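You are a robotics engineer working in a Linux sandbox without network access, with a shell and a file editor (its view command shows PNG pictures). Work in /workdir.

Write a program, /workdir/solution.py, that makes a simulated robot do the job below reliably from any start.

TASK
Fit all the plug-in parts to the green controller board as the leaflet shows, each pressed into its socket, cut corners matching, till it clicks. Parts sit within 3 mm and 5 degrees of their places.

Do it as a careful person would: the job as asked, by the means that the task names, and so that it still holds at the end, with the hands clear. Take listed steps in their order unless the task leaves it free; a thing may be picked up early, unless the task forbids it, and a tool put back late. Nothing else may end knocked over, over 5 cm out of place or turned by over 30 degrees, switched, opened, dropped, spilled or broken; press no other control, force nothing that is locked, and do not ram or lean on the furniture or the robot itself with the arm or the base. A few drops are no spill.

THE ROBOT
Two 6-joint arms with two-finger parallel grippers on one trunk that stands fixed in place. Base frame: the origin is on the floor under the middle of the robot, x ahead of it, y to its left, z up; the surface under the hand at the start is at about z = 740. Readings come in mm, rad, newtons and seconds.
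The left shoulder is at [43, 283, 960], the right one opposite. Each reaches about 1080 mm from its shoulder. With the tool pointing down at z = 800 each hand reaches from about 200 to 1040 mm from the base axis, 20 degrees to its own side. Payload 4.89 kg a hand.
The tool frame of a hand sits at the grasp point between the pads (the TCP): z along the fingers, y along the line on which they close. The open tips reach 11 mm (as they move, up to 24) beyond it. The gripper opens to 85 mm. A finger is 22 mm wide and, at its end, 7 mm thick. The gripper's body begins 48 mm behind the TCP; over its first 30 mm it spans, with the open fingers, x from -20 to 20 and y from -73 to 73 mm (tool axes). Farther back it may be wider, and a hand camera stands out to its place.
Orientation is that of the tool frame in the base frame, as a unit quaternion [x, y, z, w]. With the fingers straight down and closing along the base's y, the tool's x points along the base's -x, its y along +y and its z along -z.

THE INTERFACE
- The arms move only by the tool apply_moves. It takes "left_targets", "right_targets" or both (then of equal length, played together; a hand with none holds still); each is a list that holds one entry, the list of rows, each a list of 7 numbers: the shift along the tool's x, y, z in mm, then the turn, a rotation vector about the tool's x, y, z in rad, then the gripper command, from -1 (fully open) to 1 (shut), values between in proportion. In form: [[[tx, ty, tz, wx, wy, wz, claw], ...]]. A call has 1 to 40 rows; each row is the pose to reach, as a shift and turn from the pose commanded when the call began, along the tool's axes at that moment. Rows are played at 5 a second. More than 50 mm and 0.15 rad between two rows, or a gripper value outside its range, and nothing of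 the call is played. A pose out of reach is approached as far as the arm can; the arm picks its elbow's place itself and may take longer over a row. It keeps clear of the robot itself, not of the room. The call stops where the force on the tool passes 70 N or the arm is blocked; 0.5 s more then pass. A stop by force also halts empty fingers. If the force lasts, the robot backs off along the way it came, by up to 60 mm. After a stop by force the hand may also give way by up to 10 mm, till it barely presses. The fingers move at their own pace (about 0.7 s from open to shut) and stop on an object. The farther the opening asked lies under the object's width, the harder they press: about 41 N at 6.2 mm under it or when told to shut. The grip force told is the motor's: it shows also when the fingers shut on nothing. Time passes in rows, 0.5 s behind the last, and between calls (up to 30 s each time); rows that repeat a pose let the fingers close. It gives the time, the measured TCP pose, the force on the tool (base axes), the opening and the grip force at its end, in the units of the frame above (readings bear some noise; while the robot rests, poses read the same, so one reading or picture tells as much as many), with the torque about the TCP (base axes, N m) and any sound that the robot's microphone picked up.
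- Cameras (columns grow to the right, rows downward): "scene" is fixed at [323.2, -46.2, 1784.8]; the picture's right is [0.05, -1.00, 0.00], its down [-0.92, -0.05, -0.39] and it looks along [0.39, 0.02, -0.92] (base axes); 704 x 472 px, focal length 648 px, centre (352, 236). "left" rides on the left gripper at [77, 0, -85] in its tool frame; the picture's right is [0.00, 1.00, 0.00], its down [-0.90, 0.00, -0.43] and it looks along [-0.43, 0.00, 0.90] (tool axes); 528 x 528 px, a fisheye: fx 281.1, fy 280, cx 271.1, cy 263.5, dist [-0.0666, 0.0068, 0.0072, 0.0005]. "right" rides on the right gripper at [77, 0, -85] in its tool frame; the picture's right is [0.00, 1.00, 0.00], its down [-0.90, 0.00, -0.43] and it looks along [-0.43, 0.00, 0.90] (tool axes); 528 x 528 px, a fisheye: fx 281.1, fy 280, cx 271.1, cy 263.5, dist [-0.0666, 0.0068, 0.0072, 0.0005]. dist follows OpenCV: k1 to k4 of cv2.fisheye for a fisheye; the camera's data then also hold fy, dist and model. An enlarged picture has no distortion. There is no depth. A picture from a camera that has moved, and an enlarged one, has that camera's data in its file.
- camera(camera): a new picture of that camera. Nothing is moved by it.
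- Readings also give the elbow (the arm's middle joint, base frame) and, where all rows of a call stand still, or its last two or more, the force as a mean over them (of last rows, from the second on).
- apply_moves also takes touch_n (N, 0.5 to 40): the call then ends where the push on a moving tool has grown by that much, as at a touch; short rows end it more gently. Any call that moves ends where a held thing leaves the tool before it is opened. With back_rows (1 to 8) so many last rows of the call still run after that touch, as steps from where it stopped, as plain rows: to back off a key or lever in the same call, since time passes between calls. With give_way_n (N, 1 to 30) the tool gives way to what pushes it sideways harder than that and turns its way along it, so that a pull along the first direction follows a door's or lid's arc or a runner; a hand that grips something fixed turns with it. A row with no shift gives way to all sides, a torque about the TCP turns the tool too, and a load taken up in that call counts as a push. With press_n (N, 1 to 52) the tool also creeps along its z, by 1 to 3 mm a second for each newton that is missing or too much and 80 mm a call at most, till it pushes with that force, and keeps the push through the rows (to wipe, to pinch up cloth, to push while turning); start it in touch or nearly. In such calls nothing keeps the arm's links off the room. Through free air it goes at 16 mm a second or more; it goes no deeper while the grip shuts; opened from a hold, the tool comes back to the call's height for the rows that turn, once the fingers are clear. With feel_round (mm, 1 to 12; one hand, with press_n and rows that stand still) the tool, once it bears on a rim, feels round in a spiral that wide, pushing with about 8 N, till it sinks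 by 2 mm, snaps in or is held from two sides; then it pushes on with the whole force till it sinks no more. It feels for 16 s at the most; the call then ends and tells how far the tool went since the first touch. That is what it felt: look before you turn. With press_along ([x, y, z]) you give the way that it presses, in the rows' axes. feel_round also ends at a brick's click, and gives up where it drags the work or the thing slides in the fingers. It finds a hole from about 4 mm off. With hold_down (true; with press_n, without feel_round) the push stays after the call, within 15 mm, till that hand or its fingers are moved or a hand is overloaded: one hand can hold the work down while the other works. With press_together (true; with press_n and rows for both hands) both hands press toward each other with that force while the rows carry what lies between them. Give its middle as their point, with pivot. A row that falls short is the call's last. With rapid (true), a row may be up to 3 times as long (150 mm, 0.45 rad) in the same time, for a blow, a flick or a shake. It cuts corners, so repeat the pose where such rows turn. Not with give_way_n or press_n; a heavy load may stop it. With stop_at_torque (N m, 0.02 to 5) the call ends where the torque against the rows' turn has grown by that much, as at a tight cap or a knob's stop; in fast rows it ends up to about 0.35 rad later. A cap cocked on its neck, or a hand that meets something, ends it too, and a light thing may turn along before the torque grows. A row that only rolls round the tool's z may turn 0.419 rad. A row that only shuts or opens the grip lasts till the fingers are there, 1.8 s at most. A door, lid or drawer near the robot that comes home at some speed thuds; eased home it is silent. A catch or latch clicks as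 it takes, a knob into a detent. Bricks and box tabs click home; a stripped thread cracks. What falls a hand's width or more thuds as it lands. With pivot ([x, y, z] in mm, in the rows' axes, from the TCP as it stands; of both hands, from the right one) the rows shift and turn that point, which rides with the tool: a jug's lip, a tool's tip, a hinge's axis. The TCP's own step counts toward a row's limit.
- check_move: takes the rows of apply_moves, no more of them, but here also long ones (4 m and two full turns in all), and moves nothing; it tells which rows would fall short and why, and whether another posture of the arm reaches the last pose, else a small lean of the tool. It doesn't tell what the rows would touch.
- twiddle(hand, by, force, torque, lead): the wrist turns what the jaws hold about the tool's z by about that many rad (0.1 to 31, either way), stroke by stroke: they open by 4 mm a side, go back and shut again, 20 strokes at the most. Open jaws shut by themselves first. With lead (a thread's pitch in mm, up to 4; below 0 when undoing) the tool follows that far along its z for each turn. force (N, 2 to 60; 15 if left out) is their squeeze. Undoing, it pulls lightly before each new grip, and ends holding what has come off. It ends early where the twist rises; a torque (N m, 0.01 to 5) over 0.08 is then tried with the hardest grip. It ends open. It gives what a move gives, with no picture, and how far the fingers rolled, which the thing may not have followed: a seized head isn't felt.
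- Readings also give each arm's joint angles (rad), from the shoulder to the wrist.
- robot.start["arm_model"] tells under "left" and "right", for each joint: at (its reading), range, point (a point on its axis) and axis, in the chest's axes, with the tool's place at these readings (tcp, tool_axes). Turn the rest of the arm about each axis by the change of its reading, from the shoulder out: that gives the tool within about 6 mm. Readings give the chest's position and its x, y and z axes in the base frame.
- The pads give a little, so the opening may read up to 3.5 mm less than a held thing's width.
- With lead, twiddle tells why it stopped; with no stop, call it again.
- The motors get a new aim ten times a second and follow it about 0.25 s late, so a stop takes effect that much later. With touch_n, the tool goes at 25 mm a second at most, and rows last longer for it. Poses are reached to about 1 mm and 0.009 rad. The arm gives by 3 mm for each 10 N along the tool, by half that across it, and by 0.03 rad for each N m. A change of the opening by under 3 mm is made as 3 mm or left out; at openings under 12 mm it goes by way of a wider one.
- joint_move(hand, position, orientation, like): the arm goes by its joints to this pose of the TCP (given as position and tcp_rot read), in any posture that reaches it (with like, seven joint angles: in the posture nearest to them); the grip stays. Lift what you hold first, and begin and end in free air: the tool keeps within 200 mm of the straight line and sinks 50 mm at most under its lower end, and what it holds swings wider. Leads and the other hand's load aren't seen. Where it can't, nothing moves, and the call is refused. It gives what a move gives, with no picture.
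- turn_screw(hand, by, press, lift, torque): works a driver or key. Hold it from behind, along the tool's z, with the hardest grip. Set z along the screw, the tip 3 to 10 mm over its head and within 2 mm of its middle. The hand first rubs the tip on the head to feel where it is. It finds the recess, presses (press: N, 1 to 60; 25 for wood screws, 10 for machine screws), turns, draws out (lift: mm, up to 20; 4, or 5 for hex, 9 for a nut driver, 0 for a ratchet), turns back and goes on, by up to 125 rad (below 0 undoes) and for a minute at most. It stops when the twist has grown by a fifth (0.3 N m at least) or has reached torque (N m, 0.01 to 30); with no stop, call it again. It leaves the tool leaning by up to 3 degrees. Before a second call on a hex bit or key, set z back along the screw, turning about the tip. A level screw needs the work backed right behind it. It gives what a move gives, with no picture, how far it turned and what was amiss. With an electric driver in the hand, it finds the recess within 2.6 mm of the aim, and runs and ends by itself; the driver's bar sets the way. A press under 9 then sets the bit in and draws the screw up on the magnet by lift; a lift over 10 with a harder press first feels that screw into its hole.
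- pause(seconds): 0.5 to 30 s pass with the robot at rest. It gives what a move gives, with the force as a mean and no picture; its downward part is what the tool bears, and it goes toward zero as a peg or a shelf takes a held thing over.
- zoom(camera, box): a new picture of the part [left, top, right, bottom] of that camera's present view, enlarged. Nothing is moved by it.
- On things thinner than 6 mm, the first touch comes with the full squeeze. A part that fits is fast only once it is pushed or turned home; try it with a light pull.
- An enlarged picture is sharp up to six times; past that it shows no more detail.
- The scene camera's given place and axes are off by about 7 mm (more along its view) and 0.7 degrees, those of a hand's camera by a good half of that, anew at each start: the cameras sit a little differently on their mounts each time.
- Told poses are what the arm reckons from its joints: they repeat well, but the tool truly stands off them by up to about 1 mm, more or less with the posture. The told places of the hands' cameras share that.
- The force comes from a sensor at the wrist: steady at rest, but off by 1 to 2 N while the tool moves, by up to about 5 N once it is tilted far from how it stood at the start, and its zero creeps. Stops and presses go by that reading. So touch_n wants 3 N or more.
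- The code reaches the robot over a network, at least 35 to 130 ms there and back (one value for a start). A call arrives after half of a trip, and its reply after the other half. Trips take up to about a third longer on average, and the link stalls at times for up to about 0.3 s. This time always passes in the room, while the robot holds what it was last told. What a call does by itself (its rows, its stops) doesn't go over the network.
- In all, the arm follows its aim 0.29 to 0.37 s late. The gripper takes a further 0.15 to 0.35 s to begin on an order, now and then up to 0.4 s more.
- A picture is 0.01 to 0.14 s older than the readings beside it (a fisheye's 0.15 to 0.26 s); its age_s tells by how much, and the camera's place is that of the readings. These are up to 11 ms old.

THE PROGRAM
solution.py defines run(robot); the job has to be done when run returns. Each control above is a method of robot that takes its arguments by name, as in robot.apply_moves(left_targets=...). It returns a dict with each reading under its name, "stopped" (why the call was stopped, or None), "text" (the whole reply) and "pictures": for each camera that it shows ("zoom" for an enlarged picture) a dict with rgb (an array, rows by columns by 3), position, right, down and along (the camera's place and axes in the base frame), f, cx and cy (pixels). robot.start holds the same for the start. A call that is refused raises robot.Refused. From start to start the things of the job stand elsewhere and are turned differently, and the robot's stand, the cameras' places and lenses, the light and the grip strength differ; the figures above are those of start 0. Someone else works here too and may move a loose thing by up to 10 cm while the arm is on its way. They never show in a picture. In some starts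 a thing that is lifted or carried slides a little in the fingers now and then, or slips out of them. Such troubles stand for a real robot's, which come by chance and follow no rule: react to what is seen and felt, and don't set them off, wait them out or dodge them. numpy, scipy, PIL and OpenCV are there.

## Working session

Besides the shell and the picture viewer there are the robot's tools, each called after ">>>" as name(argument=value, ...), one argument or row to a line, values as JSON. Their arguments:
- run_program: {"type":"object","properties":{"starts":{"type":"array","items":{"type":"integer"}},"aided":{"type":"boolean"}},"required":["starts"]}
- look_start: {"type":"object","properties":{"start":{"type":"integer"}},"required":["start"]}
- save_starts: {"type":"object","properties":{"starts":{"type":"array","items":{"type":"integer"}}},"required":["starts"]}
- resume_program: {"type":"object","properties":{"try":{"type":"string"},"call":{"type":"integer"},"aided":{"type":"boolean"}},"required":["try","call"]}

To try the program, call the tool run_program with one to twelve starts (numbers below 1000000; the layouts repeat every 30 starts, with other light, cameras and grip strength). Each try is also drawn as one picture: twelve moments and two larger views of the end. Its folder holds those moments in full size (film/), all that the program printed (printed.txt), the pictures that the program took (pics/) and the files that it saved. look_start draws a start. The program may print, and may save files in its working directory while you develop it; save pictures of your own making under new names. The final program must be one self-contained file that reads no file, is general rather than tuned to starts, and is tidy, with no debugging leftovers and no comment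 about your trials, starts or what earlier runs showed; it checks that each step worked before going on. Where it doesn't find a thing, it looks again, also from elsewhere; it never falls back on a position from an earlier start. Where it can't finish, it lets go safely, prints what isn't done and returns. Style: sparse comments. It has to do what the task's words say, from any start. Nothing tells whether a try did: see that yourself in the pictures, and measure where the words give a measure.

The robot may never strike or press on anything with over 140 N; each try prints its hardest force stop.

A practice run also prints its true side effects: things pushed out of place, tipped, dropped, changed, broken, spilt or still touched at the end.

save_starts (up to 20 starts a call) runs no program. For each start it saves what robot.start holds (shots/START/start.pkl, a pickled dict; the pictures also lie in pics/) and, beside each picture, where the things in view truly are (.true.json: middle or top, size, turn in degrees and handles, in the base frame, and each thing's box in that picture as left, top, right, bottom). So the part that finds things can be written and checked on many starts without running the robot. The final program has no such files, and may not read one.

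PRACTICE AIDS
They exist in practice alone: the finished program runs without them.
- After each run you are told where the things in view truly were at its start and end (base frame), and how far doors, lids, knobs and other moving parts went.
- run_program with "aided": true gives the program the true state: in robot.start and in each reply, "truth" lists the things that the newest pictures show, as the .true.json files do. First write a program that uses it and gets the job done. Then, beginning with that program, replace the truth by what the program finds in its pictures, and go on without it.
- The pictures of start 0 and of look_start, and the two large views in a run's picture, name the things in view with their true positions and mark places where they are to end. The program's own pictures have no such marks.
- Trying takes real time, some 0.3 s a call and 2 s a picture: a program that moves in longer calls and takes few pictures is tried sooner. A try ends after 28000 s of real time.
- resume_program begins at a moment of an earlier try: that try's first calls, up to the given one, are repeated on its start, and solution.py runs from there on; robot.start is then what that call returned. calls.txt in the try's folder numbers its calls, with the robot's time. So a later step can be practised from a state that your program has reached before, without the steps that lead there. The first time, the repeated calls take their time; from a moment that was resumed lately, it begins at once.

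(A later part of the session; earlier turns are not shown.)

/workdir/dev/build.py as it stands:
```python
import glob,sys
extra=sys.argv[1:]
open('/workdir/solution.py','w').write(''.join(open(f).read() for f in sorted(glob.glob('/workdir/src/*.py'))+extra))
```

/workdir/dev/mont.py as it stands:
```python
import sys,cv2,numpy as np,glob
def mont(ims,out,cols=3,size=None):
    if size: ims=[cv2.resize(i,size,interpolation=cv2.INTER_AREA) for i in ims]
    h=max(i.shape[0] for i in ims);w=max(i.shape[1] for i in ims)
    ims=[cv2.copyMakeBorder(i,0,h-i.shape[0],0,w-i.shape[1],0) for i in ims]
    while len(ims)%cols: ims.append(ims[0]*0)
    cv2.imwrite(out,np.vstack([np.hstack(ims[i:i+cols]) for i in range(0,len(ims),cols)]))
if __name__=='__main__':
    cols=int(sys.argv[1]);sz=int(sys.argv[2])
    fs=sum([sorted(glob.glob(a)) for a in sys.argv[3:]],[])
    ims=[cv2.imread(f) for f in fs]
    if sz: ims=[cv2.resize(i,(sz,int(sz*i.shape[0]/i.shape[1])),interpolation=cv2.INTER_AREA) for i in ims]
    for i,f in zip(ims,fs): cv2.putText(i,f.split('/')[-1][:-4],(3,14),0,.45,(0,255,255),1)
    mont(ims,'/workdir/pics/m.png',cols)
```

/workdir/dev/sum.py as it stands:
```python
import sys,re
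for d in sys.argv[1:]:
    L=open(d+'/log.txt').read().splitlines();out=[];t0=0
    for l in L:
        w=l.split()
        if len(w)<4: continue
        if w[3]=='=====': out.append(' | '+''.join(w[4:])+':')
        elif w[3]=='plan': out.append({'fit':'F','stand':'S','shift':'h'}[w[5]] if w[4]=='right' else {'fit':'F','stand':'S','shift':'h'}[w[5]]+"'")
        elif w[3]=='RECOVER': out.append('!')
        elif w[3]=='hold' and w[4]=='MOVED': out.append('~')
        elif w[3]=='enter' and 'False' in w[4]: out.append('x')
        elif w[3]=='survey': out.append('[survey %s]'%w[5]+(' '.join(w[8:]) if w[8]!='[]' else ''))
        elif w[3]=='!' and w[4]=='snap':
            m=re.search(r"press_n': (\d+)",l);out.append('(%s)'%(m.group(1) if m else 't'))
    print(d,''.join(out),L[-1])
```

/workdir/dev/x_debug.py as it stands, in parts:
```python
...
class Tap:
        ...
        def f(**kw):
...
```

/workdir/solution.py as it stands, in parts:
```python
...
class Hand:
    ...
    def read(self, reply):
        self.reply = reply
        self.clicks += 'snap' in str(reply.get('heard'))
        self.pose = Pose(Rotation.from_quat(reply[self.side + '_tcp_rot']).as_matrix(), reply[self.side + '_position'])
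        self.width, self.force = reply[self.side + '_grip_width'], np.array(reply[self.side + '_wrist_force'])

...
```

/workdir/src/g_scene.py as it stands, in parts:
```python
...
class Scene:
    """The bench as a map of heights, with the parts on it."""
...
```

>>> run_program(
  starts=[433,344,384,306],
  aided=true,
)

```text
start 433: the program ran to its end; ended at 1964 s after 1002 calls; force stops 0; side effects: none; picture: runs/051_start433/film.png
truly, at the start (base frame, mm): grey timer module middle [492.0, -87.0, 747.0], turned -109.0 degrees; blue relay board middle [370.0, -110.0, 749.0], turned 33.0 degrees; blue relay board middle [789.0, 278.0, 749.0], turned -138.0 degrees; blue relay board middle [737.0, 59.0, 749.0], turned -174.0 degrees; black buzzer board middle [633.0, 415.0, 753.0], turned -46.0 degrees; orange fuse carrier middle [769.0, 371.0, 746.0], turned 47.0 degrees; red fuse carrier middle [730.0, -65.0, 746.0], turned 124.0 degrees; red lamp board middle [732.0, 123.0, 748.0], turned -33.0 degrees; yellow lamp board middle [729.0, -286.0, 748.0], turned 121.0 degrees; green lamp board middle [732.0, 234.0, 748.0], turned 94.0 degrees; green lamp board middle [547.0, -224.0, 748.0], turned 161.0 degrees; red lamp board middle [569.0, -288.0, 755.0], turned 179.0 degrees; yellow lamp board middle [517.0, 382.0, 748.0], turned 80.0 degrees; white coding block middle [401.0, -360.0, 746.0], turned -136.0 degrees; orange terminal block middle [511.0, 271.0, 747.0], turned 123.0 degrees; grey terminal block middle [742.0, -365.0, 747.0], turned 121.0 degrees
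truly, at the end (base frame, mm): grey timer module middle [659.0, 98.0, 778.0], turned -90.0 degrees; blue relay board middle [660.0, 40.0, 775.0], turned -90.0 degrees; blue relay board middle [660.0, -38.0, 775.0], turned -90.0 degrees; blue relay board middle [660.0, 1.0, 775.0], turned -90.0 degrees; black buzzer board middle [660.0, -86.0, 774.0], turned -90.0 degrees; orange fuse carrier middle [611.0, 112.0, 773.0], turned -90.0 degrees; red fuse carrier middle [612.0, 74.0, 773.0], turned -91.0 degrees; red lamp board middle [612.0, 36.0, 777.0], turned -90.0 degrees; yellow lamp board middle [612.0, -99.0, 777.0], turned -90.0 degrees; green lamp board middle [612.0, -45.0, 777.0], turned -90.0 degrees; green lamp board middle [612.0, -18.0, 777.0], turned -90.0 degrees; red lamp board middle [612.0, -72.0, 777.0], turned -90.0 degrees; yellow lamp board middle [612.0, 9.0, 777.0], turned -90.0 degrees; white coding block middle [564.0, 116.0, 774.0], turned -89.0 degrees; orange terminal block middle [564.0, 44.0, 773.0], turned -90.0 degrees; grey terminal block middle [564.0, 4.0, 773.0], turned -90.0 degrees
K2: the relay is not where it was seen
GREEN 1: the fingers met something
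GREEN 1: the fingers met something
All parts are fitted.

start 344: the program ran to its end; ended at 1923 s after 971 calls; force stops 0; side effects: none; picture: runs/051_start344/film.png
truly, at the start (base frame, mm): grey timer module middle [432.0, -235.0, 747.0], turned -154.0 degrees; blue relay board middle [498.0, -336.0, 749.0], turned -49.0 degrees; blue relay board middle [479.0, 299.0, 749.0], turned -63.0 degrees; blue relay board middle [435.0, 325.0, 749.0], turned -1.0 degrees; black buzzer board middle [759.0, 374.0, 753.0], turned 90.0 degrees; orange fuse carrier middle [641.0, 176.0, 749.0], turned -2.0 degrees; red fuse carrier middle [823.0, -371.0, 746.0], turned -107.0 degrees; red lamp board middle [632.0, 287.0, 755.0], turned 45.0 degrees; yellow lamp board middle [694.0, -397.0, 748.0], turned 59.0 degrees; green lamp board middle [474.0, 37.0, 748.0], turned -62.0 degrees; green lamp board middle [582.0, -399.0, 748.0], turned -66.0 degrees; red lamp board middle [543.0, -293.0, 748.0], turned -49.0 degrees; yellow lamp board middle [714.0, 167.0, 748.0], turned -19.0 degrees; white coding block middle [813.0, -246.0, 746.0], turned 113.0 degrees; orange terminal block middle [780.0, 331.0, 747.0], turned -47.0 degrees; grey terminal block middle [723.0, -256.0, 752.0], turned -141.0 degrees
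truly, at the end (base frame, mm): grey timer module middle [660.0, 98.0, 778.0], turned -90.0 degrees; blue relay board middle [659.0, -38.0, 775.0], turned -90.0 degrees; blue relay board middle [660.0, 40.0, 775.0], turned -90.0 degrees; blue relay board middle [660.0, 1.0, 775.0], turned -90.0 degrees; black buzzer board middle [659.0, -86.0, 774.0], turned -90.0 degrees; orange fuse carrier middle [612.0, 112.0, 773.0], turned -90.0 degrees; red fuse carrier middle [612.0, 74.0, 773.0], turned -89.0 degrees; red lamp board middle [611.0, -72.0, 777.0], turned -90.0 degrees; yellow lamp board middle [611.0, -99.0, 777.0], turned -90.0 degrees; green lamp board middle [611.0, -18.0, 777.0], turned -90.0 degrees; green lamp board middle [611.0, -45.0, 777.0], turned -90.0 degrees; red lamp board middle [612.0, 36.0, 777.0], turned -92.0 degrees; yellow lamp board middle [612.0, 9.0, 777.0], turned -90.0 degrees; white coding block middle [564.0, 116.0, 774.0], turned -90.0 degrees; orange terminal block middle [564.0, 44.0, 773.0], turned -90.0 degrees; grey terminal block middle [564.0, 4.0, 773.0], turned -90.0 degrees
RED 2: the fingers didn't close on the red lamp as meant
All parts are fitted.

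start 384: the program ran to its end; ended at 1828 s after 901 calls; force stops 0; side effects: none; picture: runs/051_start384/film.png
truly, at the start (base frame, mm): grey timer module middle [785.0, -460.0, 747.0], turned -123.0 degrees; blue relay board middle [431.0, -313.0, 749.0], turned -85.0 degrees; blue relay board middle [733.0, 3.0, 749.0], turned 155.0 degrees; blue relay board middle [693.0, 141.0, 756.0], turned 66.0 degrees; black buzzer board middle [734.0, -172.0, 753.0], turned -122.0 degrees; orange fuse carrier middle [611.0, 70.0, 746.0], turned 172.0 degrees; red fuse carrier middle [620.0, -494.0, 746.0], turned 144.0 degrees; red lamp board middle [742.0, 292.0, 748.0], turned -54.0 degrees; yellow lamp board middle [571.0, -515.0, 748.0], turned -151.0 degrees; green lamp board middle [536.0, 96.0, 748.0], turned -46.0 degrees; green lamp board middle [630.0, -277.0, 755.0], turned -80.0 degrees; red lamp board middle [453.0, -33.0, 748.0], turned 38.0 degrees; yellow lamp board middle [447.0, 111.0, 748.0], turned -166.0 degrees; white coding block middle [448.0, -444.0, 746.0], turned 159.0 degrees; orange terminal block middle [437.0, 33.0, 747.0], turned 13.0 degrees; grey terminal block middle [810.0, -327.0, 747.0], turned -72.0 degrees
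truly, at the end (base frame, mm): grey timer module middle [660.0, -2.0, 778.0], turned -90.0 degrees; blue relay board middle [660.0, -60.0, 775.0], turned -90.0 degrees; blue relay board middle [660.0, -99.0, 775.0], turned -90.0 degrees; blue relay board middle [660.0, -138.0, 775.0], turned -90.0 degrees; black buzzer board middle [660.0, -186.0, 774.0], turned -90.0 degrees; orange fuse carrier middle [612.0, 12.0, 773.0], turned -90.0 degrees; red fuse carrier middle [612.0, -26.0, 773.0], turned -90.0 degrees; red lamp board middle [612.0, -172.0, 777.0], turned -90.0 degrees; yellow lamp board middle [612.0, -199.0, 777.0], turned -90.0 degrees; green lamp board middle [612.0, -118.0, 777.0], turned -90.0 degrees; green lamp board middle [612.0, -145.0, 777.0], turned -90.0 degrees; red lamp board middle [612.0, -64.0, 777.0], turned -90.0 degrees; yellow lamp board middle [612.0, -91.0, 777.0], turned -90.0 degrees; white coding block middle [564.0, 16.0, 774.0], turned -90.0 degrees; orange terminal block middle [564.0, -56.0, 773.0], turned -90.0 degrees; grey terminal block middle [564.0, -96.0, 773.0], turned -90.0 degrees
All parts are fitted.

start 306: the program ran to its end; ended at 1880 s after 944 calls; force stops 0; side effects: none; picture: runs/051_start306/film.png
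truly, at the start (base frame, mm): grey timer module middle [586.0, -339.0, 750.0], turned -180.0 degrees; blue relay board middle [646.0, -333.0, 750.0], turned 0.0 degrees; blue relay board middle [617.0, 294.0, 758.0], turned -76.0 degrees; blue relay board middle [422.0, -8.0, 749.0], turned -111.0 degrees; black buzzer board middle [672.0, 150.0, 753.0], turned 91.0 degrees; orange fuse carrier middle [545.0, 177.0, 751.0], turned -37.0 degrees; red fuse carrier middle [699.0, 65.0, 746.0], turned -67.0 degrees; red lamp board middle [598.0, 246.0, 755.0], turned 89.0 degrees; yellow lamp board middle [731.0, -171.0, 748.0], turned 58.0 degrees; green lamp board middle [536.0, 391.0, 748.0], turned -65.0 degrees; green lamp board middle [693.0, -332.0, 748.0], turned -92.0 degrees; red lamp board middle [379.0, -210.0, 748.0], turned -3.0 degrees; yellow lamp board middle [653.0, 384.0, 748.0], turned 120.0 degrees; white coding block middle [471.0, -339.0, 746.0], turned -95.0 degrees; orange terminal block middle [424.0, 153.0, 747.0], turned 125.0 degrees; grey terminal block middle [686.0, -86.0, 747.0], turned -110.0 degrees
truly, at the end (base frame, mm): grey timer module middle [610.0, 98.0, 778.0], turned -90.0 degrees; blue relay board middle [610.0, -38.0, 775.0], turned -90.0 degrees; blue relay board middle [610.0, 1.0, 775.0], turned -90.0 degrees; blue relay board middle [610.0, 40.0, 775.0], turned -91.0 degrees; black buzzer board middle [610.0, -86.0, 774.0], turned -90.0 degrees; orange fuse carrier middle [562.0, 112.0, 773.0], turned -90.0 degrees; red fuse carrier middle [562.0, 74.0, 773.0], turned -90.0 degrees; red lamp board middle [562.0, -72.0, 777.0], turned -90.0 degrees; yellow lamp board middle [562.0, 9.0, 777.0], turned -89.0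 degrees; green lamp board middle [562.0, -18.0, 777.0], turned -90.0 degrees; green lamp board middle [562.0, -45.0, 777.0], turned -90.0 degrees; red lamp board middle [562.0, 36.0, 777.0], turned -90.0 degrees; yellow lamp board middle [562.0, -99.0, 777.0], turned -90.0 degrees; white coding block middle [514.0, 116.0, 774.0], turned -90.0 degrees; orange terminal block middle [514.0, 44.0, 773.0], turned -90.0 degrees; grey terminal block middle [514.0, 4.0, 773.0], turned -90.0 degrees
All parts are fitted.
```

```bash
cd /workdir && python3 dev/sum.py runs/051_* && for d in runs/051_*; do echo == $d; grep -E "survey|search|DOUBT|RECOVER|NUDGE|calib" $d/log.txt; done
```

```text
runs/051_start306 [survey 62] | BZ1:F'(20) | TIMER:SF(20) | K1:hSF(20) | K2:S'F'(30) | K3:hSF(30) | F2:SF(40) | F1:h'S'F'(47) | GREEN1:S'F'(30) | GREEN2:SF(30) | YELLOW1:SF(20) | YELLOW2:h'S'F'(12) | RED1:hSF(12) | RED2:h'S'F'(20) | CALLKEYS:SFx(20) | 12VIN:S'F'(12) | CODE:hSF(20) | OUTA:SF(30) | OUTB:S'F'(20) 1880.0 #944 p256 end cpu 102 mem 502
runs/051_start344 [survey 84] | BZ1:F'(30) | TIMER:SF(40) | K1:SF(30) | K2:S'F'(30) | K3:hSF(20) | F2:SF(30) | F1:h'S'F'(20) | GREEN1:S'F'(30) | GREEN2:hSF(20) | YELLOW1:h'S'F'(20) | YELLOW2:hSF(12) | RED1:SF(20) | RED2:h'!h'S'F'(12) | CALLKEYS:SF(40) | 12VIN:S'F'(20) | CODE:hSF(12) | OUTA:SF(30) | OUTB:h'S'F'(12) 1922.6 #971 p265 end cpu 130 mem 752
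runs/051_start384 [survey 59] | BZ1:F(30) | TIMER:SF(30) | K1:hSF(30) | K2:hSF(30) | K3:h'S'F'(30) | F2:SF(20) | F1:SF(20) | GREEN1:SF(30) | GREEN2:hSF(20) | YELLOW1:S'F'(30) | YELLOW2:SF(20) | RED1:SF(30) | RED2:S'F'(12) | CALLKEYS:SF(30) | 12VIN:SF(30) | CODE:SF(20) | OUTA:SF(30) | OUTB:S'F'(12) 1827.9 #901 p242 end cpu 92 mem 707
runs/051_start433 [survey 80] | BZ1:F'(12) | TIMER:S'F'(12) | K1:SF(30) | K2:!SF(30) | K3:S'F'(30) | F2:h'S'F'(40) | F1:S'F'(30) | GREEN1:h!h!hSF(20) | GREEN2:S'F'(20) | YELLOW1:S'F'(20) | YELLOW2:hSF(20) | RED1:h'~S'F'(30) | RED2:hSF(20) | CALLKEYS:SF(30) | 12VIN:S'F'(20) | CODE:hSF(20) | OUTA:S'F'(20) | OUTB:hSF(20) 1964.1 #1002 p288 end cpu 125 mem 740
== runs/051_start306
  82.4 #60 p28 calib 4 [561.3  10.3 767.8] True [-5.2  2.2 -1. ] [ 0.1 -0.2 -0.1]
 124.2 #73 p32 calib 4 [561.7  10.2 767.7] True [ 1.1 -0.2 -2.1] [ 0.1  0.  -0.2]
 124.2 #73 p32 survey cpu 62 18 lack [] weak []
== runs/051_start344
  80.5 #59 p28 calib 4 [612.8  11.1 767.4] True [5.4 4.5 0.4] [-0.  -0.3 -0.2]
 123.0 #73 p32 calib 4 [612.4   9.2 767.7] True [-1.9 -4.  -0.2] [ 0.1  0.  -0.1]
 123.0 #73 p32 survey cpu 84 18 lack [] weak [('grey terminal', array([ 724., -257.,  752.]))]
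1357.9 #677 p183 RECOVER the fingers didn't close on the red lamp as meant fit e0.84 c0.75 best e0.76 c0.70
== runs/051_start384
  80.7 #59 p28 calib 4 [612.4 -90.1 768.1] True [ 2.2  2.5 -6.8] [0.  0.1 0.2]
 123.6 #73 p32 calib 4 [611.8 -89.5 767.8] True [ 0.3 -0.1  2.4] [ 0.1  0.  -0.1]
 123.6 #73 p32 survey cpu 59 18 lack [] weak []
== runs/051_start433
  79.4 #59 p28 calib 4 [611.7   8.1 768.4] True [-1.  -0.5  1.6] [0.2 0.3 0.4]
 122.0 #73 p32 calib 4 [610.9  11.3 768.1] True [-1.6  3.1  6.4] [ 0.3 -0.5 -0.3]
 122.0 #73 p32 survey cpu 80 18 lack [] weak [('red lamp', array([732., 122., 749.]))]
 396.0 #189 p63 DOUBT relay [736.4  58.5 750.2] True e0.14 c-1.19
 396.0 #189 p63 RECOVER the relay is not where it was seen fit e0.15 c-1.19 best e0.14 c-1.19
 403.4 #207 p78 search cpu 1 [736.4  58.5 750.2] lack [] weak [('red lamp', array([732., 122., 749.]))]
 841.7 #425 p133 RECOVER the fingers met something fit e0.81 c0.64 best e0.78 c0.63
 860.1 #435 p136 RECOVER the fingers met something fit e0.80 c0.64 best e0.77 c0.61
```

```bash
cd /workdir && awk '$1>820 && $1<900' runs/051_start433/log.txt | cut -c1-200; cat dev/pm.py; python3 dev/pm.py 051_start433 3 500 131-136; ls pics/m.png
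```

```text
 821.0 #415 p130   seated True e0.66 c0.52 [-0.6  0.2 -0.2] err [ 0.5 -2.5  1.1] tilt 1/0
 821.0 #415 p130 ===== GREEN 1
 830.5 #420 p132 examine green lamp [ 546.2 -222.7  748.6] up [-0.   1.  -0.1] e0.78 c0.63 2 moved [0.3 0.5 0. ]  err [-0.8  1.3  0.6] tilt 94/93
 830.5 #420 p132 plan right shift [ 546.2 -222.7  748.6] w31.4 f13 gap5 lean3 dn cpu 1.6
 837.2 #423 p133   last e0.81 c0.64 [-0.3 -0.  -0. ] err [-1.1  1.3  0.6] tilt 94/93
 841.7 #425 p133   feel True 4.4 [ 0.7  0.2 -0.3]
 841.7 #425 p133 RECOVER the fingers met something fit e0.81 c0.64 best e0.78 c0.63
 849.7 #430 p135 examine green lamp [ 546.2 -222.8  748.6] up [-0.   1.  -0.1] e0.77 c0.61 2 moved [ 0.3 -0.1  0. ]  err [-0.8  1.2  0.6] tilt 94/93
 849.7 #430 p135 plan right shift [ 546.2 -222.8  748.6] w31.4 f11 gap5 lean10 up cpu 0.4
 855.7 #433 p136   last e0.80 c0.64 [-0.1  0.1 -0. ] err [-0.9  1.3  0.6] tilt 94/94
 860.1 #435 p136   feel True 3.8 [ 0.3 -0.3  0.1]
 860.1 #435 p136 RECOVER the fingers met something fit e0.80 c0.64 best e0.77 c0.61
 868.3 #440 p138 examine green lamp [ 546.1 -222.7  748.6] up [-0.   1.  -0.1] e0.77 c0.61 2 moved [ 0.1 -0.1  0. ]  err [-0.9  1.3  0.6] tilt 94/93
 868.3 #440 p138 plan right shift [ 546.1 -222.7  748.6] w31.4 f11 gap10 lean30 dn cpu 0.3
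 874.7 #443 p139   last e0.82 c0.58 [-0.7  0.3 -0.1] err [-1.6  1.6  0.6] tilt 94/94
 879.6 #445 p139   feel False 0.6 [-0.4  1.2 -0.2]
 881.2 #447 p140   snap w58 true [-1.4 -0.8  1.5] tilt 96/94
 883.9 #448 p140   took w30.4
 883.9 #449 p141   hold same g0.79 true [-2.1  0.   1.2] tilt 96/94 w30.4
 886.3 #451 p142   hold same g0.77 true [-2.1 -0.   1.4] tilt 95/93 w30.4
 891.4 #453 p142   feel True -0.1 [-0.5  1.1  0.4]
import glob,cv2,sys
from mont import mont
run,cols,sz=sys.argv[1],int(sys.argv[2]),int(sys.argv[3])
fs=sorted(glob.glob(f'/workdir/runs/{run}/pics/*zoom.png'),key=lambda f:int(f.split('/')[-1].split('_')[0]))
ims=[]
for a in sys.argv[4:]:
    lo,hi=(a.split('-')*2)[:2]
    for k in range(int(lo),int(hi)+1):
        i=cv2.resize(cv2.imread(fs[k-1]),(sz,sz),interpolation=cv2.INTER_AREA);cv2.putText(i,'p%d'%k,(3,14),0,.5,(0,255,255),1);ims.append(i)
mont(ims,'/workdir/pics/m.png',cols)
pics/m.png
```

View /workdir/pics/m.png

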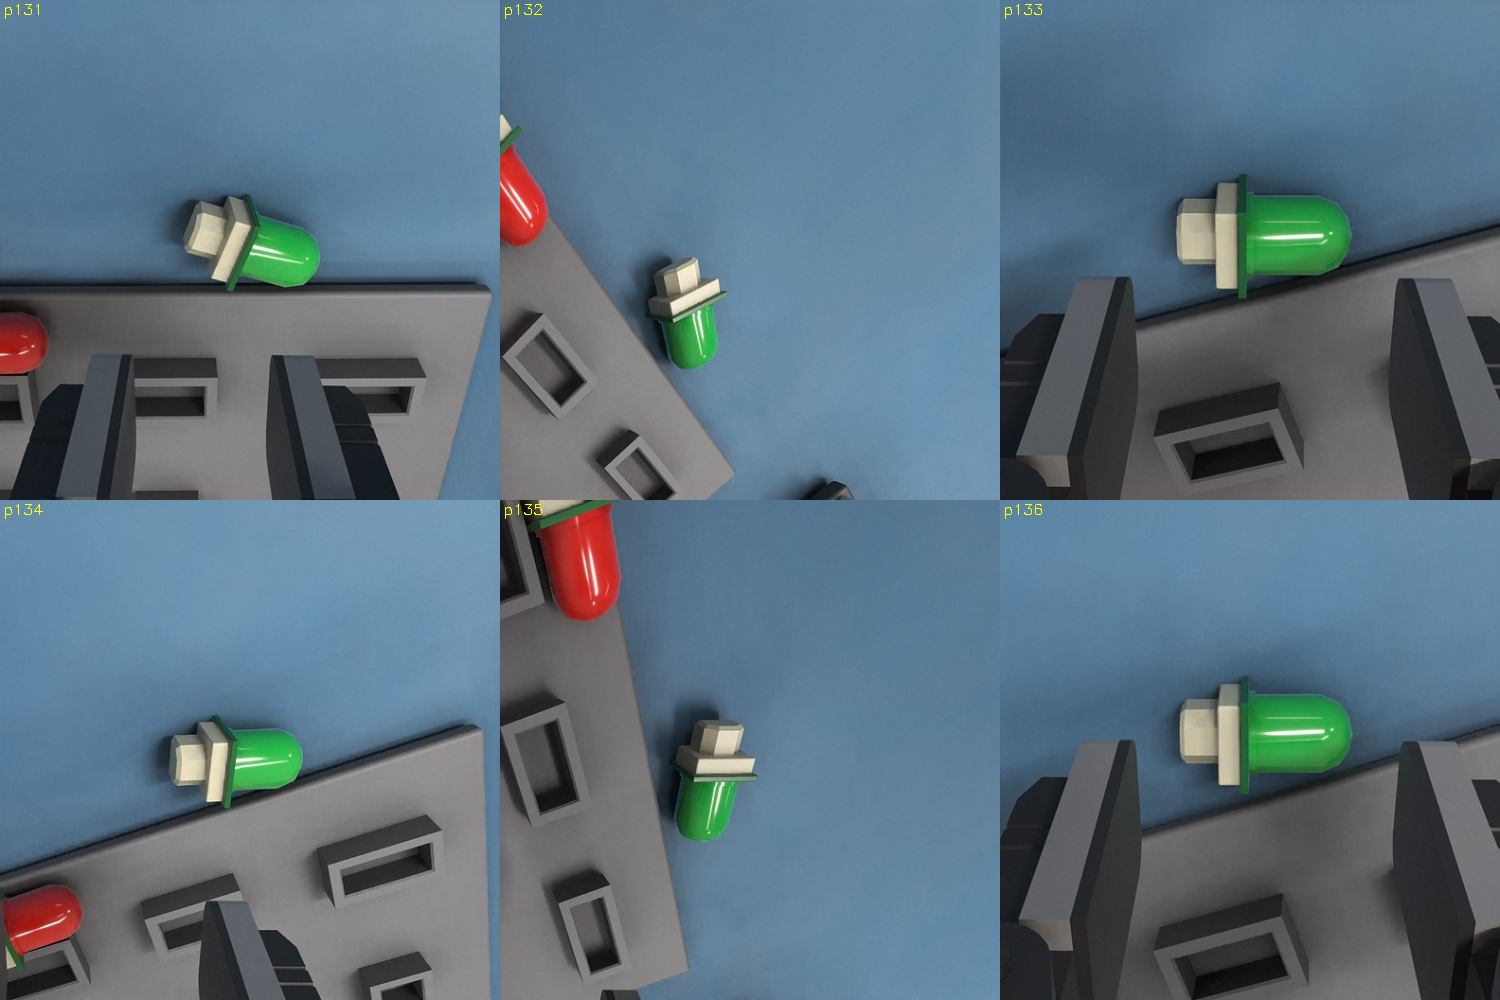

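```bash
cd /workdir && cat > dev/x_hide.py <<'E'


# ---- test hook: the whole-bench search is blind to two kinds
_find, _adopt = Scene.find_parts, Scene.adopt
BLIND = [False]
def find(self, views, around=None):
    BLIND[0] = around is None
    _find(self, views, around)
    BLIND[0] = False
def adopt(self, least=0.5):
    if BLIND[0]:
        self.candidates = [f for f in self.candidates if f and f.kind.name not in ('buzzer', 'coding block')]
    _adopt(self, least)
Scene.find_parts, Scene.adopt = find, adopt
E
export OMP_NUM_THREADS=1 OPENBLAS_NUM_THREADS=1; python3 dev/build.py dev/x_hide.py dev/x_debug.py && python3 -c "import solution"
```

```text
(no output)
```

>>> run_program(
  starts=[305,354,345,423],
  aided=true,
)

```text
start 305: the program ran to its end; ended at 2199 s after 1229 calls; force stops 0; side effects: none; picture: runs/052_start305/film.png
truly, at the start (base frame, mm): grey timer module middle [854.0, -265.0, 747.0], turned -61.0 degrees; blue relay board middle [756.0, -274.0, 749.0], turned -41.0 degrees; blue relay board middle [751.0, 217.0, 749.0], turned 11.0 degrees; blue relay board middle [781.0, 427.0, 749.0], turned 131.0 degrees; black buzzer board middle [518.0, 267.0, 753.0], turned -155.0 degrees; orange fuse carrier middle [752.0, 289.0, 746.0], turned -123.0 degrees; red fuse carrier middle [413.0, -172.0, 746.0], turned -27.0 degrees; red lamp board middle [399.0, 15.0, 748.0], turned -102.0 degrees; yellow lamp board middle [423.0, -318.0, 748.0], turned -115.0 degrees; green lamp board middle [528.0, 382.0, 748.0], turned 75.0 degrees; green lamp board middle [739.0, 73.0, 748.0], turned -36.0 degrees; red lamp board middle [733.0, -90.0, 748.0], turned 156.0 degrees; yellow lamp board middle [741.0, 125.0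, 748.0], turned 49.0 degrees; white coding block middle [757.0, -387.0, 746.0], turned 54.0 degrees; orange terminal block middle [512.0, 182.0, 747.0], turned 115.0 degrees; grey terminal block middle [586.0, -378.0, 747.0], turned 174.0 degrees
truly, at the end (base frame, mm): grey timer module middle [660.0, 98.0, 777.0], turned -90.0 degrees; blue relay board middle [660.0, 1.0, 775.0], turned -90.0 degrees; blue relay board middle [660.0, 40.0, 775.0], turned -89.0 degrees; blue relay board middle [660.0, -38.0, 775.0], turned -90.0 degrees; black buzzer board middle [660.0, -86.0, 774.0], turned -91.0 degrees; orange fuse carrier middle [612.0, 112.0, 773.0], turned -90.0 degrees; red fuse carrier middle [612.0, 74.0, 773.0], turned -90.0 degrees; red lamp board middle [612.0, 36.0, 777.0], turned -89.0 degrees; yellow lamp board middle [612.0, -99.0, 777.0], turned -90.0 degrees; green lamp board middle [612.0, -45.0, 777.0], turned -91.0 degrees; green lamp board middle [612.0, -18.0, 777.0], turned -91.0 degrees; red lamp board middle [612.0, -72.0, 777.0], turned -90.0 degrees; yellow lamp board middle [612.0, 9.0, 777.0], turned -90.0 degrees; white coding block middle [564.0, 116.0, 774.0], turned -90.0 degrees; orange terminal block middle [564.0, 44.0, 773.0], turned -90.0 degrees; grey terminal block middle [564.0, 4.0, 773.0], turned -90.0 degrees
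F1: the orange fuse is not where it was seen
All parts are fitted.

start 354: the program ran to its end; ended at 1952 s after 1037 calls; force stops 0; side effects: none; picture: runs/052_start354/film.png
truly, at the start (base frame, mm): grey timer module middle [785.0, -460.0, 747.0], turned -123.0 degrees; blue relay board middle [431.0, -313.0, 749.0], turned -85.0 degrees; blue relay board middle [733.0, 3.0, 749.0], turned 155.0 degrees; blue relay board middle [693.0, 141.0, 756.0], turned 66.0 degrees; black buzzer board middle [734.0, -172.0, 753.0], turned -122.0 degrees; orange fuse carrier middle [611.0, 70.0, 746.0], turned 172.0 degrees; red fuse carrier middle [620.0, -494.0, 746.0], turned 144.0 degrees; red lamp board middle [742.0, 292.0, 748.0], turned -54.0 degrees; yellow lamp board middle [571.0, -515.0, 748.0], turned -151.0 degrees; green lamp board middle [536.0, 96.0, 748.0], turned -46.0 degrees; green lamp board middle [630.0, -277.0, 755.0], turned -80.0 degrees; red lamp board middle [453.0, -33.0, 748.0], turned 38.0 degrees; yellow lamp board middle [447.0, 111.0, 748.0], turned -166.0 degrees; white coding block middle [448.0, -444.0, 746.0], turned 159.0 degrees; orange terminal block middle [437.0, 33.0, 747.0], turned 13.0 degrees; grey terminal block middle [810.0, -327.0, 747.0], turned -72.0 degrees
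truly, at the end (base frame, mm): grey timer module middle [660.0, -2.0, 777.0], turned -90.0 degrees; blue relay board middle [660.0, -60.0, 775.0], turned -90.0 degrees; blue relay board middle [660.0, -99.0, 775.0], turned -90.0 degrees; blue relay board middle [660.0, -138.0, 775.0], turned -90.0 degrees; black buzzer board middle [660.0, -186.0, 774.0], turned -89.0 degrees; orange fuse carrier middle [612.0, 12.0, 773.0], turned -90.0 degrees; red fuse carrier middle [612.0, -26.0, 773.0], turned -90.0 degrees; red lamp board middle [612.0, -172.0, 777.0], turned -89.0 degrees; yellow lamp board middle [612.0, -199.0, 777.0], turned -91.0 degrees; green lamp board middle [612.0, -118.0, 777.0], turned -91.0 degrees; green lamp board middle [612.0, -145.0, 777.0], turned -90.0 degrees; red lamp board middle [612.0, -64.0, 777.0], turned -90.0 degrees; yellow lamp board middle [612.0, -91.0, 777.0], turned -91.0 degrees; white coding block middle [564.0, 16.0, 774.0], turned -90.0 degrees; orange terminal block middle [564.0, -56.0, 773.0], turned -90.0 degrees; grey terminal block middle [564.0, -96.0, 773.0], turned -90.0 degrees
All parts are fitted.

start 345: the program ran to its end; ended at 2505 s after 1310 calls; force stops 0; side effects: none; picture: runs/052_start345/film.png
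truly, at the start (base frame, mm): grey timer module middle [724.0, -480.0, 747.0], turned 161.0 degrees; blue relay board middle [550.0, -312.0, 749.0], turned -62.0 degrees; blue relay board middle [610.0, 133.0, 749.0], turned -180.0 degrees; blue relay board middle [665.0, 302.0, 749.0], turned -86.0 degrees; black buzzer board middle [922.0, 65.0, 753.0], turned 160.0 degrees; orange fuse carrier middle [881.0, 244.0, 746.0], turned 8.0 degrees; red fuse carrier middle [511.0, -143.0, 746.0], turned 92.0 degrees; red lamp board middle [467.0, 173.0, 748.0], turned -141.0 degrees; yellow lamp board middle [806.0, -490.0, 748.0], turned 49.0 degrees; green lamp board middle [831.0, 133.0, 748.0], turned -161.0 degrees; green lamp board middle [840.0, -165.0, 748.0], turned -47.0 degrees; red lamp board middle [837.0, 10.0, 748.0], turned 109.0 degrees; yellow lamp board middle [584.0, -134.0, 748.0], turned -83.0 degrees; white coding block middle [746.0, -369.0, 753.0], turned 86.0 degrees; orange terminal block middle [761.0, 278.0, 747.0], turned 144.0 degrees; grey terminal block middle [626.0, -309.0, 747.0], turned 120.0 degrees
truly, at the end (base frame, mm): grey timer module middle [760.0, -2.0, 778.0], turned -89.0 degrees; blue relay board middle [760.0, -60.0, 775.0], turned -90.0 degrees; blue relay board middle [760.0, -99.0, 775.0], turned -91.0 degrees; blue relay board middle [760.0, -138.0, 775.0], turned -89.0 degrees; black buzzer board middle [760.0, -186.0, 774.0], turned -90.0 degrees; orange fuse carrier middle [712.0, 12.0, 773.0], turned -90.0 degrees; red fuse carrier middle [712.0, -26.0, 773.0], turned -90.0 degrees; red lamp board middle [712.0, -64.0, 777.0], turned -90.0 degrees; yellow lamp board middle [712.0, -199.0, 777.0], turned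 -89.0 degrees; green lamp board middle [712.0, -145.0, 777.0], turned -90.0 degrees; green lamp board middle [712.0, -118.0, 777.0], turned -90.0 degrees; red lamp board middle [712.0, -172.0, 777.0], turned -91.0 degrees; yellow lamp board middle [712.0, -91.0, 777.0], turned -90.0 degrees; white coding block middle [664.0, 16.0, 774.0], turned -90.0 degrees; orange terminal block middle [664.0, -56.0, 773.0], turned -90.0 degrees; grey terminal block middle [664.0, -96.0, 773.0], turned -90.0 degrees
TIMER: the timer is not as expected
CODE: stopped in row 16 (right hand): the held thing left the tool; the commanded pose is now the measured one
All parts are fitted.

start 423: the program ran to its end; ended at 2049 s after 1143 calls; force stops 0; side effects: none; picture: runs/052_start423/film.png
truly, at the start (base frame, mm): grey timer module middle [796.0, -114.0, 747.0], turned 76.0 degrees; blue relay board middle [521.0, -74.0, 749.0], turned -8.0 degrees; blue relay board middle [775.0, 18.0, 749.0], turned -24.0 degrees; blue relay board middle [798.0, -32.0, 749.0], turned -180.0 degrees; black buzzer board middle [652.0, 195.0, 760.0], turned -151.0 degrees; orange fuse carrier middle [631.0, 318.0, 746.0], turned -90.0 degrees; red fuse carrier middle [692.0, -324.0, 753.0], turned 75.0 degrees; red lamp board middle [847.0, 214.0, 748.0], turned 0.0 degrees; yellow lamp board middle [743.0, -452.0, 755.0], turned -40.0 degrees; green lamp board middle [555.0, 211.0, 748.0], turned 177.0 degrees; green lamp board middle [738.0, -511.0, 748.0], turned -136.0 degrees; red lamp board middle [486.0, -297.0, 748.0], turned 51.0 degrees; yellow lamp board middle [825.0, 296.0, 748.0], turned 176.0 degrees; white coding block middle [593.0, -382.0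, 746.0], turned -107.0 degrees; orange terminal block middle [701.0, 101.0, 754.0], turned -22.0 degrees; grey terminal block middle [540.0, -235.0, 747.0], turned -64.0 degrees
truly, at the end (base frame, mm): grey timer module middle [710.0, -2.0, 778.0], turned -90.0 degrees; blue relay board middle [710.0, -60.0, 775.0], turned -90.0 degrees; blue relay board middle [710.0, -99.0, 775.0], turned -90.0 degrees; blue relay board middle [710.0, -138.0, 775.0], turned -90.0 degrees; black buzzer board middle [710.0, -186.0, 774.0], turned -90.0 degrees; orange fuse carrier middle [662.0, 12.0, 773.0], turned -90.0 degrees; red fuse carrier middle [662.0, -26.0, 773.0], turned -90.0 degrees; red lamp board middle [662.0, -172.0, 777.0], turned -89.0 degrees; yellow lamp board middle [662.0, -91.0, 777.0], turned -90.0 degrees; green lamp board middle [662.0, -118.0, 777.0], turned -90.0 degrees; green lamp board middle [662.0, -145.0, 777.0], turned -90.0 degrees; red lamp board middle [662.0, -64.0, 777.0], turned -90.0 degrees; yellow lamp board middle [662.0, -199.0, 777.0], turned -90.0 degrees; white coding block middle [614.0, 16.0, 774.0], turned -89.0 degrees; orange terminal block middle [614.0, -56.0, 773.0], turned -90.0 degrees; grey terminal block middle [614.0, -96.0, 773.0], turned -90.0 degrees
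BZ1: stopped in row 9 (left hand): the held thing left the tool; the commanded pose is now the measured one
K3: stopped in row 6 (right hand): the held thing left the tool; the commanded pose is now the measured one
All parts are fitted.
```

```bash
cd /workdir && python3 dev/sum.py runs/052_* && for d in runs/052_*; do echo == $d; grep -E "survey|search|DOUBT|RECOVER|NUDGE|calib" $d/log.txt | cut -c1-220; done
```

```text
runs/052_start305 [survey 95]['buzzer', 'coding block'] weak [('green lamp', array([527., 381., 748.])), ('relay', array([749., 215., 750.])), ('red lamp', array([398., 14., 748.])), ('red lamp', array([732., -89., 748.]))] | BZ1:[survey 86]['buzzer', 'coding block'] weak [('green lamp', array([738., 71., 748.])), ('relay', array([749., 215., 750.])), ('grey terminal', array([ 586., -376., 748.])), ('red lamp', array([398., 14., 748.])), ('red lamp', array([732., -90., 748.]))]F'(12) | TIMER:SF(30) | K1:h'S'F'(20) | K2:hSF(20) | K3:h'S'F'(12) | F2:hSF(30) | F1:!S'F'(47) | GREEN1:h'S'~F'(20) | GREEN2:S'F'(30) | YELLOW1:h'S'F'(30) | YELLOW2:hSF(12) | RED1:hSF(12) | RED2:hSF(20) | CALLKEYS:SF(30) | 12VIN:S'F'x(12) | CODE:[survey 41]['coding block'] weak []hSF(30) | OUTA:SF(20) | OUTB:h'S'F'(12) 2199.1 #1229 p434 end cpu 344 mem 921
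runs/052_start345 [survey 115]['buzzer', 'coding block'] weak [('relay', array([612., 133., 750.])), ('grey terminal', array([ 625., -310., 748.])), ('red lamp', array([837., 11., 748.])), ('yellow lamp', array([ 803., -489., 748.])), ('green lamp', array([ 840., -165., 748.]))] | BZ1:[survey 100]['buzzer', 'coding block'] weak [('yellow lamp', array([ 584., -135., 748.])), ('yellow lamp', array([ 803., -489., 748.])), ('red lamp', array([468., 173., 748.])), ('grey terminal', array([ 745., -370., 764.])), ('red lamp', array([836., 11., 748.])), ('green lamp', array([ 838., -166., 748.]))]SF(30) | TIMER:SF!F~(30) | K1:hS~F(30) | K2:S'~F'x(12) | K3:S'F'(40) | F2:SF(20) | F1:h'S'F'(30) | GREEN1:SF(30) | GREEN2:S'F'(30) | YELLOW1:SF(30) | YELLOW2:hSF(12) | RED1:h'S'F'(30) | RED2:h'S'F'(30) | CALLKEYS:[survey 61]['coding block'] weak [('green terminal', array([534., -69., 748.])), ('grey terminal', array([ 624., -309., 748.]))]SF~(30) | 12VIN:h'S'F'x(30) | CODE:[survey 39]['coding block'] weak []SF!SF(12) | OUTA:SF~(30) | OUTB:S'F'(30) 2505.1 #1310 p459 end cpu 442 mem 942
runs/052_start354 [survey 109]['buzzer', 'coding block'] weak [('orange terminal', array([437., 34., 748.])), ('red lamp', array([741., 294., 748.])), ('green lamp', array([536., 97., 748.])), ('relay', array([ 432., -313., 749.]))] | BZ1:[survey 100]['buzzer', 'coding block'] weak [('green lamp', array([537., 97., 748.])), ('relay', array([691., 143., 755.])), ('yellow lamp', array([447., 113., 748.])), ('relay', array([731., 5., 750.])), ('red lamp', array([741., 294., 748.])), ('red lamp', array([453., -32., 748.]))]F(20) | TIMER:SF(30) | K1:hSF(30) | K2:hSF(12) | K3:h'S'F'(20) | F2:SF(20) | F1:SF(40) | GREEN1:SF(12) | GREEN2:hSF(30) | YELLOW1:S'F'(30) | YELLOW2:SF(20) | RED1:SF(30) | RED2:S'~F'(30) | CALLKEYS:SF(30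) | 12VIN:SF(30) | CODE:[survey 37]['coding block'] weak []SF(30) | OUTA:SF(20) | OUTB:S'F'(30) 1952.4 #1037 p325 end cpu 298 mem 901
runs/052_start423 [survey 87]['buzzer', 'coding block'] weak [] | BZ1:[survey 80]['buzzer', 'coding block'] weak [('relay', array([799., -33., 750.])), ('red lamp', array([847., 213., 748.])), ('timer', array([ 795., -115., 748.])), ('relay', array([775., 16., 750.]))]F'!F(30) | TIMER:hSF~(12) | K1:SF(20) | K2:hSF(30) | K3:hS!SF(20) | F2:SF(40) | F1:S'F'(30) | GREEN1:S'F'(20) | GREEN2:SF~(20) | YELLOW1:hSF(30) | YELLOW2:h'S'F'(20) | RED1:SF(20) | RED2:h'~S'F'(12) | CALLKEYS:SF(20) | 12VIN:S'F'(20) | CODE:SF(12) | OUTA:S~SF(30) | OUTB:S'F'(20) 2049.1 #1143 p388 end cpu 265 mem 751
== runs/052_start305
  78.5 #59 p28 calib 4 [611.3   8.8 767.8] True [1.8 2.  1.3] [-0.1  0.3  0.3]
 119.6 #73 p32 calib 4 [612.   10.4 768. ] True [-2.  -3.7  4.8] [-0.1  0.2  0.2]
 119.6 #73 p32 survey cpu 95 16 lack ['buzzer', 'coding block'] weak [('green lamp', array([527., 381., 748.])), ('relay', array([749., 215., 750.])), ('red lamp', array([398.,  14., 748.])), ('red lamp', array([732., -8
 206.9 #123 p58 survey cpu 86 16 lack ['buzzer', 'coding block'] weak [('green lamp', array([738.,  71., 748.])), ('relay', array([749., 215., 750.])), ('grey terminal', array([ 586., -376.,  748.])), ('red lamp', array(
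 245.0 #141 p73 search cpu 12 [740.5  72.6] lack ['buzzer', 'coding block'] weak [('green lamp', array([738.,  71., 748.])), ('relay', array([749., 215., 750.])), ('grey terminal', array([ 586., -376.,  748.])), ('red la
 264.1 #159 p88 search cpu 13 [735.5 -88.5] lack ['buzzer', 'coding block'] weak [('green lamp', array([738.,  71., 748.])), ('relay', array([749., 215., 750.])), ('grey terminal', array([ 586., -376.,  748.])), ('red la
 285.4 #177 p103 search cpu 3 [395.3  15.3] lack ['buzzer', 'coding block'] weak [('green lamp', array([738.,  71., 748.])), ('relay', array([749., 215., 750.])), ('grey terminal', array([ 586., -376.,  748.])), ('red la
 300.3 #196 p118 search cpu 17 [753.5 219.5] lack ['buzzer', 'coding block'] weak [('green lamp', array([738.,  71., 748.])), ('relay', array([749., 215., 750.])), ('grey terminal', array([ 586., -376.,  748.])), ('red l
 325.2 #214 p133 search cpu 13 [515.5 267.5] lack ['coding block'] weak [('green lamp', array([738.,  71., 748.])), ('relay', array([749., 215., 750.])), ('grey terminal', array([ 586., -376.,  748.])), ('red lamp', arra
 939.3 #526 p213 DOUBT orange fuse [751.2 287.9 746.6] True e0.17 c-1.20
 939.3 #526 p213 RECOVER the orange fuse is not where it was seen fit e0.19 c-1.20 best e0.17 c-1.20
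 947.2 #544 p228 search cpu 12 [751.2 287.9 746.6] lack ['coding block'] weak [('green lamp', array([738.,  71., 748.])), ('grey terminal', array([ 586., -376.,  748.])), ('red lamp', array([398.,  14., 748.])), ('red la
1868.9 #1059 p378 survey cpu 41 17 lack ['coding block'] weak []
1909.7 #1078 p393 search cpu 1 [ 758.7 -388.3] lack [] weak []
== runs/052_start345
  78.9 #58 p27 calib 3 [713.7 -89.9 767.9] True [-0.7  0.8 15.5] [0.  0.  0.3]
 117.7 #71 p31 calib 4 [711.2 -90.5 767.8] True [ 0.6 -4.7 -1.2] [ 0.1 -0.  -0.1]
 117.7 #71 p31 survey cpu 115 16 lack ['buzzer', 'coding block'] weak [('relay', array([612., 133., 750.])), ('grey terminal', array([ 625., -310.,  748.])), ('red lamp', array([837.,  11., 748.])), ('yellow lamp', array
 210.5 #123 p57 survey cpu 100 16 lack ['buzzer', 'coding block'] weak [('yellow lamp', array([ 584., -135.,  748.])), ('yellow lamp', array([ 803., -489.,  748.])), ('red lamp', array([468., 173., 748.])), ('grey termin
 247.7 #141 p72 search cpu 12 [ 587.  -135.2] lack ['buzzer'] weak [('yellow lamp', array([ 584., -135.,  748.])), ('yellow lamp', array([ 803., -489.,  748.])), ('red lamp', array([468., 173., 748.])), ('grey terminal',
 269.3 #159 p87 search cpu 7 [ 842.7 -165.5] lack ['buzzer'] weak [('yellow lamp', array([ 584., -135.,  748.])), ('yellow lamp', array([ 803., -489.,  748.])), ('red lamp', array([468., 173., 748.])), ('grey terminal', 
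 284.9 #177 p102 search cpu 1 [841.6  11.2] lack [] weak [('yellow lamp', array([ 584., -135.,  748.])), ('yellow lamp', array([ 803., -489.,  748.])), ('red lamp', array([468., 173., 748.])), ('grey terminal', array([ 7
 458.6 #253 p122 RECOVER the timer is not as expected fit e0.35 c-0.02 best e0.65 c0.68
1717.3 #874 p280 DOUBT grey terminal [ 745.1 -369.8  764.1] False e0.36 c0.26
1774.2 #923 p304 survey cpu 61 17 lack ['coding block'] weak [('green terminal', array([534., -69., 748.])), ('grey terminal', array([ 624., -309.,  748.]))]
2075.2 #1079 p356 survey cpu 39 17 lack ['coding block'] weak []
2113.7 #1097 p371 search cpu 10 [764.4 370.2] lack ['coding block'] weak []
2130.7 #1115 p386 search cpu 17 [710.9 159.7] lack ['coding block'] weak []
2160.3 #1134 p401 search cpu 20 [ 713.5 -340.3] lack [] weak []
2234.4 #1163 p409 RECOVER stopped in row 16 (right hand): the held thing left the tool; the commanded pose is now the measured one fit e0.70 c0.72 best e0.26 c0.36
2242.8 #1182 p424 search cpu 6 [625.6 -57.6 826.6] lack [] weak []
== runs/052_start354
  77.6 #59 p28 calib 4 [611.5 -88.1 767.3] True [ 3.9 -1.1 -2.5] [ 0.1  0.2 -0.1]
 117.1 #72 p32 calib 4 [612.9 -90.2 767.9] True [ 3.7  2.1 -3.7] [-0.   0.3  0.3]
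 117.1 #72 p32 survey cpu 109 16 lack ['buzzer', 'coding block'] weak [('orange terminal', array([437.,  34., 748.])), ('red lamp', array([741., 294., 748.])), ('green lamp', array([536.,  97., 748.])), ('relay', array([
 205.1 #124 p58 survey cpu 100 16 lack ['buzzer', 'coding block'] weak [('green lamp', array([537.,  97., 748.])), ('relay', array([691., 143., 755.])), ('yellow lamp', array([447., 113., 748.])), ('relay', array([731., 
 241.2 #142 p73 search cpu 14 [ 735.7 -173.7] lack ['coding block'] weak [('green lamp', array([537.,  97., 748.])), ('relay', array([691., 143., 755.])), ('yellow lamp', array([447., 113., 748.])), ('relay', array([731.
1672.0 #893 p277 survey cpu 37 17 lack ['coding block'] weak []
1708.7 #911 p292 search cpu 2 [ 449.2 -445.4] lack [] weak []
== runs/052_start423
  73.3 #57 p27 calib 3 [661.5 -89.6 768.1] True [-0.4 -0.4 -3.5] [-0.2 -0.  -0. ]
 112.5 #71 p31 calib 4 [661.9 -90.4 767.6] True [3.3 4.1 1.6] [0.2 0.1 0.4]
 112.5 #71 p31 survey cpu 87 16 lack ['buzzer', 'coding block'] weak []
 199.8 #122 p57 survey cpu 80 16 lack ['buzzer', 'coding block'] weak [('relay', array([799., -33., 750.])), ('red lamp', array([847., 213., 748.])), ('timer', array([ 795., -115.,  748.])), ('relay', array([775.,  16., 
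 237.2 #140 p72 search cpu 4 [ 799.3 -115.4] lack ['buzzer', 'coding block'] weak [('relay', array([799., -33., 750.])), ('red lamp', array([847., 213., 748.])), ('timer', array([ 795., -115.,  748.])), ('relay', array([
 249.0 #158 p87 search cpu 12 [777.4  16.2] lack ['coding block'] weak [('relay', array([799., -33., 750.])), ('red lamp', array([847., 213., 748.])), ('timer', array([ 795., -115.,  748.])), ('relay', array([775.,  16.,
 272.2 #163 p89 DOUBT buzzer [742.1 207.6 757.7] False e0.42 c-0.06
 284.4 #182 p104 search cpu 10 [ 590.8 -383.4] lack ['buzzer'] weak [('relay', array([799., -33., 750.])), ('red lamp', array([847., 213., 748.])), ('timer', array([ 795., -115.,  748.])), ('relay', array([775.,  16., 75
 307.1 #201 p119 search cpu 8 [852.5 214.3] lack [] weak [('relay', array([799., -33., 750.])), ('red lamp', array([847., 213., 748.])), ('timer', array([ 795., -115.,  748.])), ('relay', array([775.,  16., 750.])), ('bu
 344.7 #215 p123 RECOVER stopped in row 9 (left hand): the held thing left the tool; the commanded pose is now the measured one fit e0.76 c0.42 best e0.68 c0.15
 360.1 #236 p138 search cpu 15 [ 703.9 -156.3  835.5] lack [] weak [('relay', array([799., -33., 750.])), ('red lamp', array([847., 213., 748.])), ('timer', array([ 795., -115.,  748.])), ('relay', array([775.,  16., 750
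 779.4 #452 p195 RECOVER stopped in row 6 (right hand): the held thing left the tool; the commanded pose is now the measured one fit e0.73 c0.66 best e0.80 c0.63
 787.6 #471 p210 search cpu 1 [513.2  -3.8 859.2] lack [] weak [('red lamp', array([847., 213., 748.]))]
```

```bash
cd /workdir && export OMP_NUM_THREADS=1 OPENBLAS_NUM_THREADS=1 && python3 dev/build.py && cp solution.py dev/candidate3.py && rm -rf dev/src_c3 && cp -r src dev/src_c3 && python3 - <<'E'
import ast,re,collections
s=open('solution.py').read();t=ast.parse(s)
words=collections.Counter(re.findall(r'[A-Za-z_]\w*',s))
names=set()
for n in ast.walk(t):
    if isinstance(n,(ast.FunctionDef,ast.ClassDef)): names.add(n.name)
    elif isinstance(n,ast.Name) and isinstance(n.ctx,ast.Store): names.add(n.id)
    elif isinstance(n,ast.Attribute) and isinstance(n.ctx,ast.Store): names.add(n.attr)
    elif isinstance(n,ast.alias): names.add((n.asname or n.name).split('.')[0])
    elif isinstance(n,ast.arg): names.add(n.arg)
print('used once:',[n for n in names if words[n]==1])
print('lines',s.count('\n'),'longest',max(map(len,s.splitlines())))
E
grep -nE "truth|open\(|pickle|imwrite|log\(|TAP|BLIND" solution.py; echo ---; grep -nE "^\s*#|  # " solution.py; echo ---; grep -n "print(" solution.py; md5sum solution.py
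```

```text
used once: ['__call__', '__mul__']
lines 1940 longest 140
214:# For each material: the two ends of its range of log(R/G), log(B/G), a tolerance, and limits of its log brightness.
284:        self.log = cv2.GaussianBlur(np.log(picture['rgb'].astype('f') + 20), (0, 0), 0.8)
---
214:# For each material: the two ends of its range of log(R/G), log(B/G), a tolerance, and limits of its log brightness.
235:# Not a part, but much like the coding block.
239:# On top of the parts without cut corners: the text, its width and height, and whether it is light (1) or dark (-1).
242:# The leaflet's steps in order: socket label, part, and the socket's place on the board
243:# (x to the right, y toward the cut corners, z = 0 at the sockets' rims).
1452:    # Moving
1497:    # Getting to know the bench
1641:    # Handling a part
1759:    # Fitting a part
1793:        # The black sockets' contacts grip right below the rim, the others only near the bottom.
1845:    # The job
---
1842:            print(f'{socket[0]}: it sits and was pressed with all the force, but no click was heard')
1888:            print('while recovering:', mishap)
1910:                print(f'{socket[0]}: {mishap}')
1922:                print('while surveying:', mishap)
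1938:        print('Giving up:', mishap)
1940:    print('Not done: ' + ', '.join(missing) if missing else 'All parts are fitted.')
449a075eb1d6bbc6a14c9daefe94151a  solution.py
```

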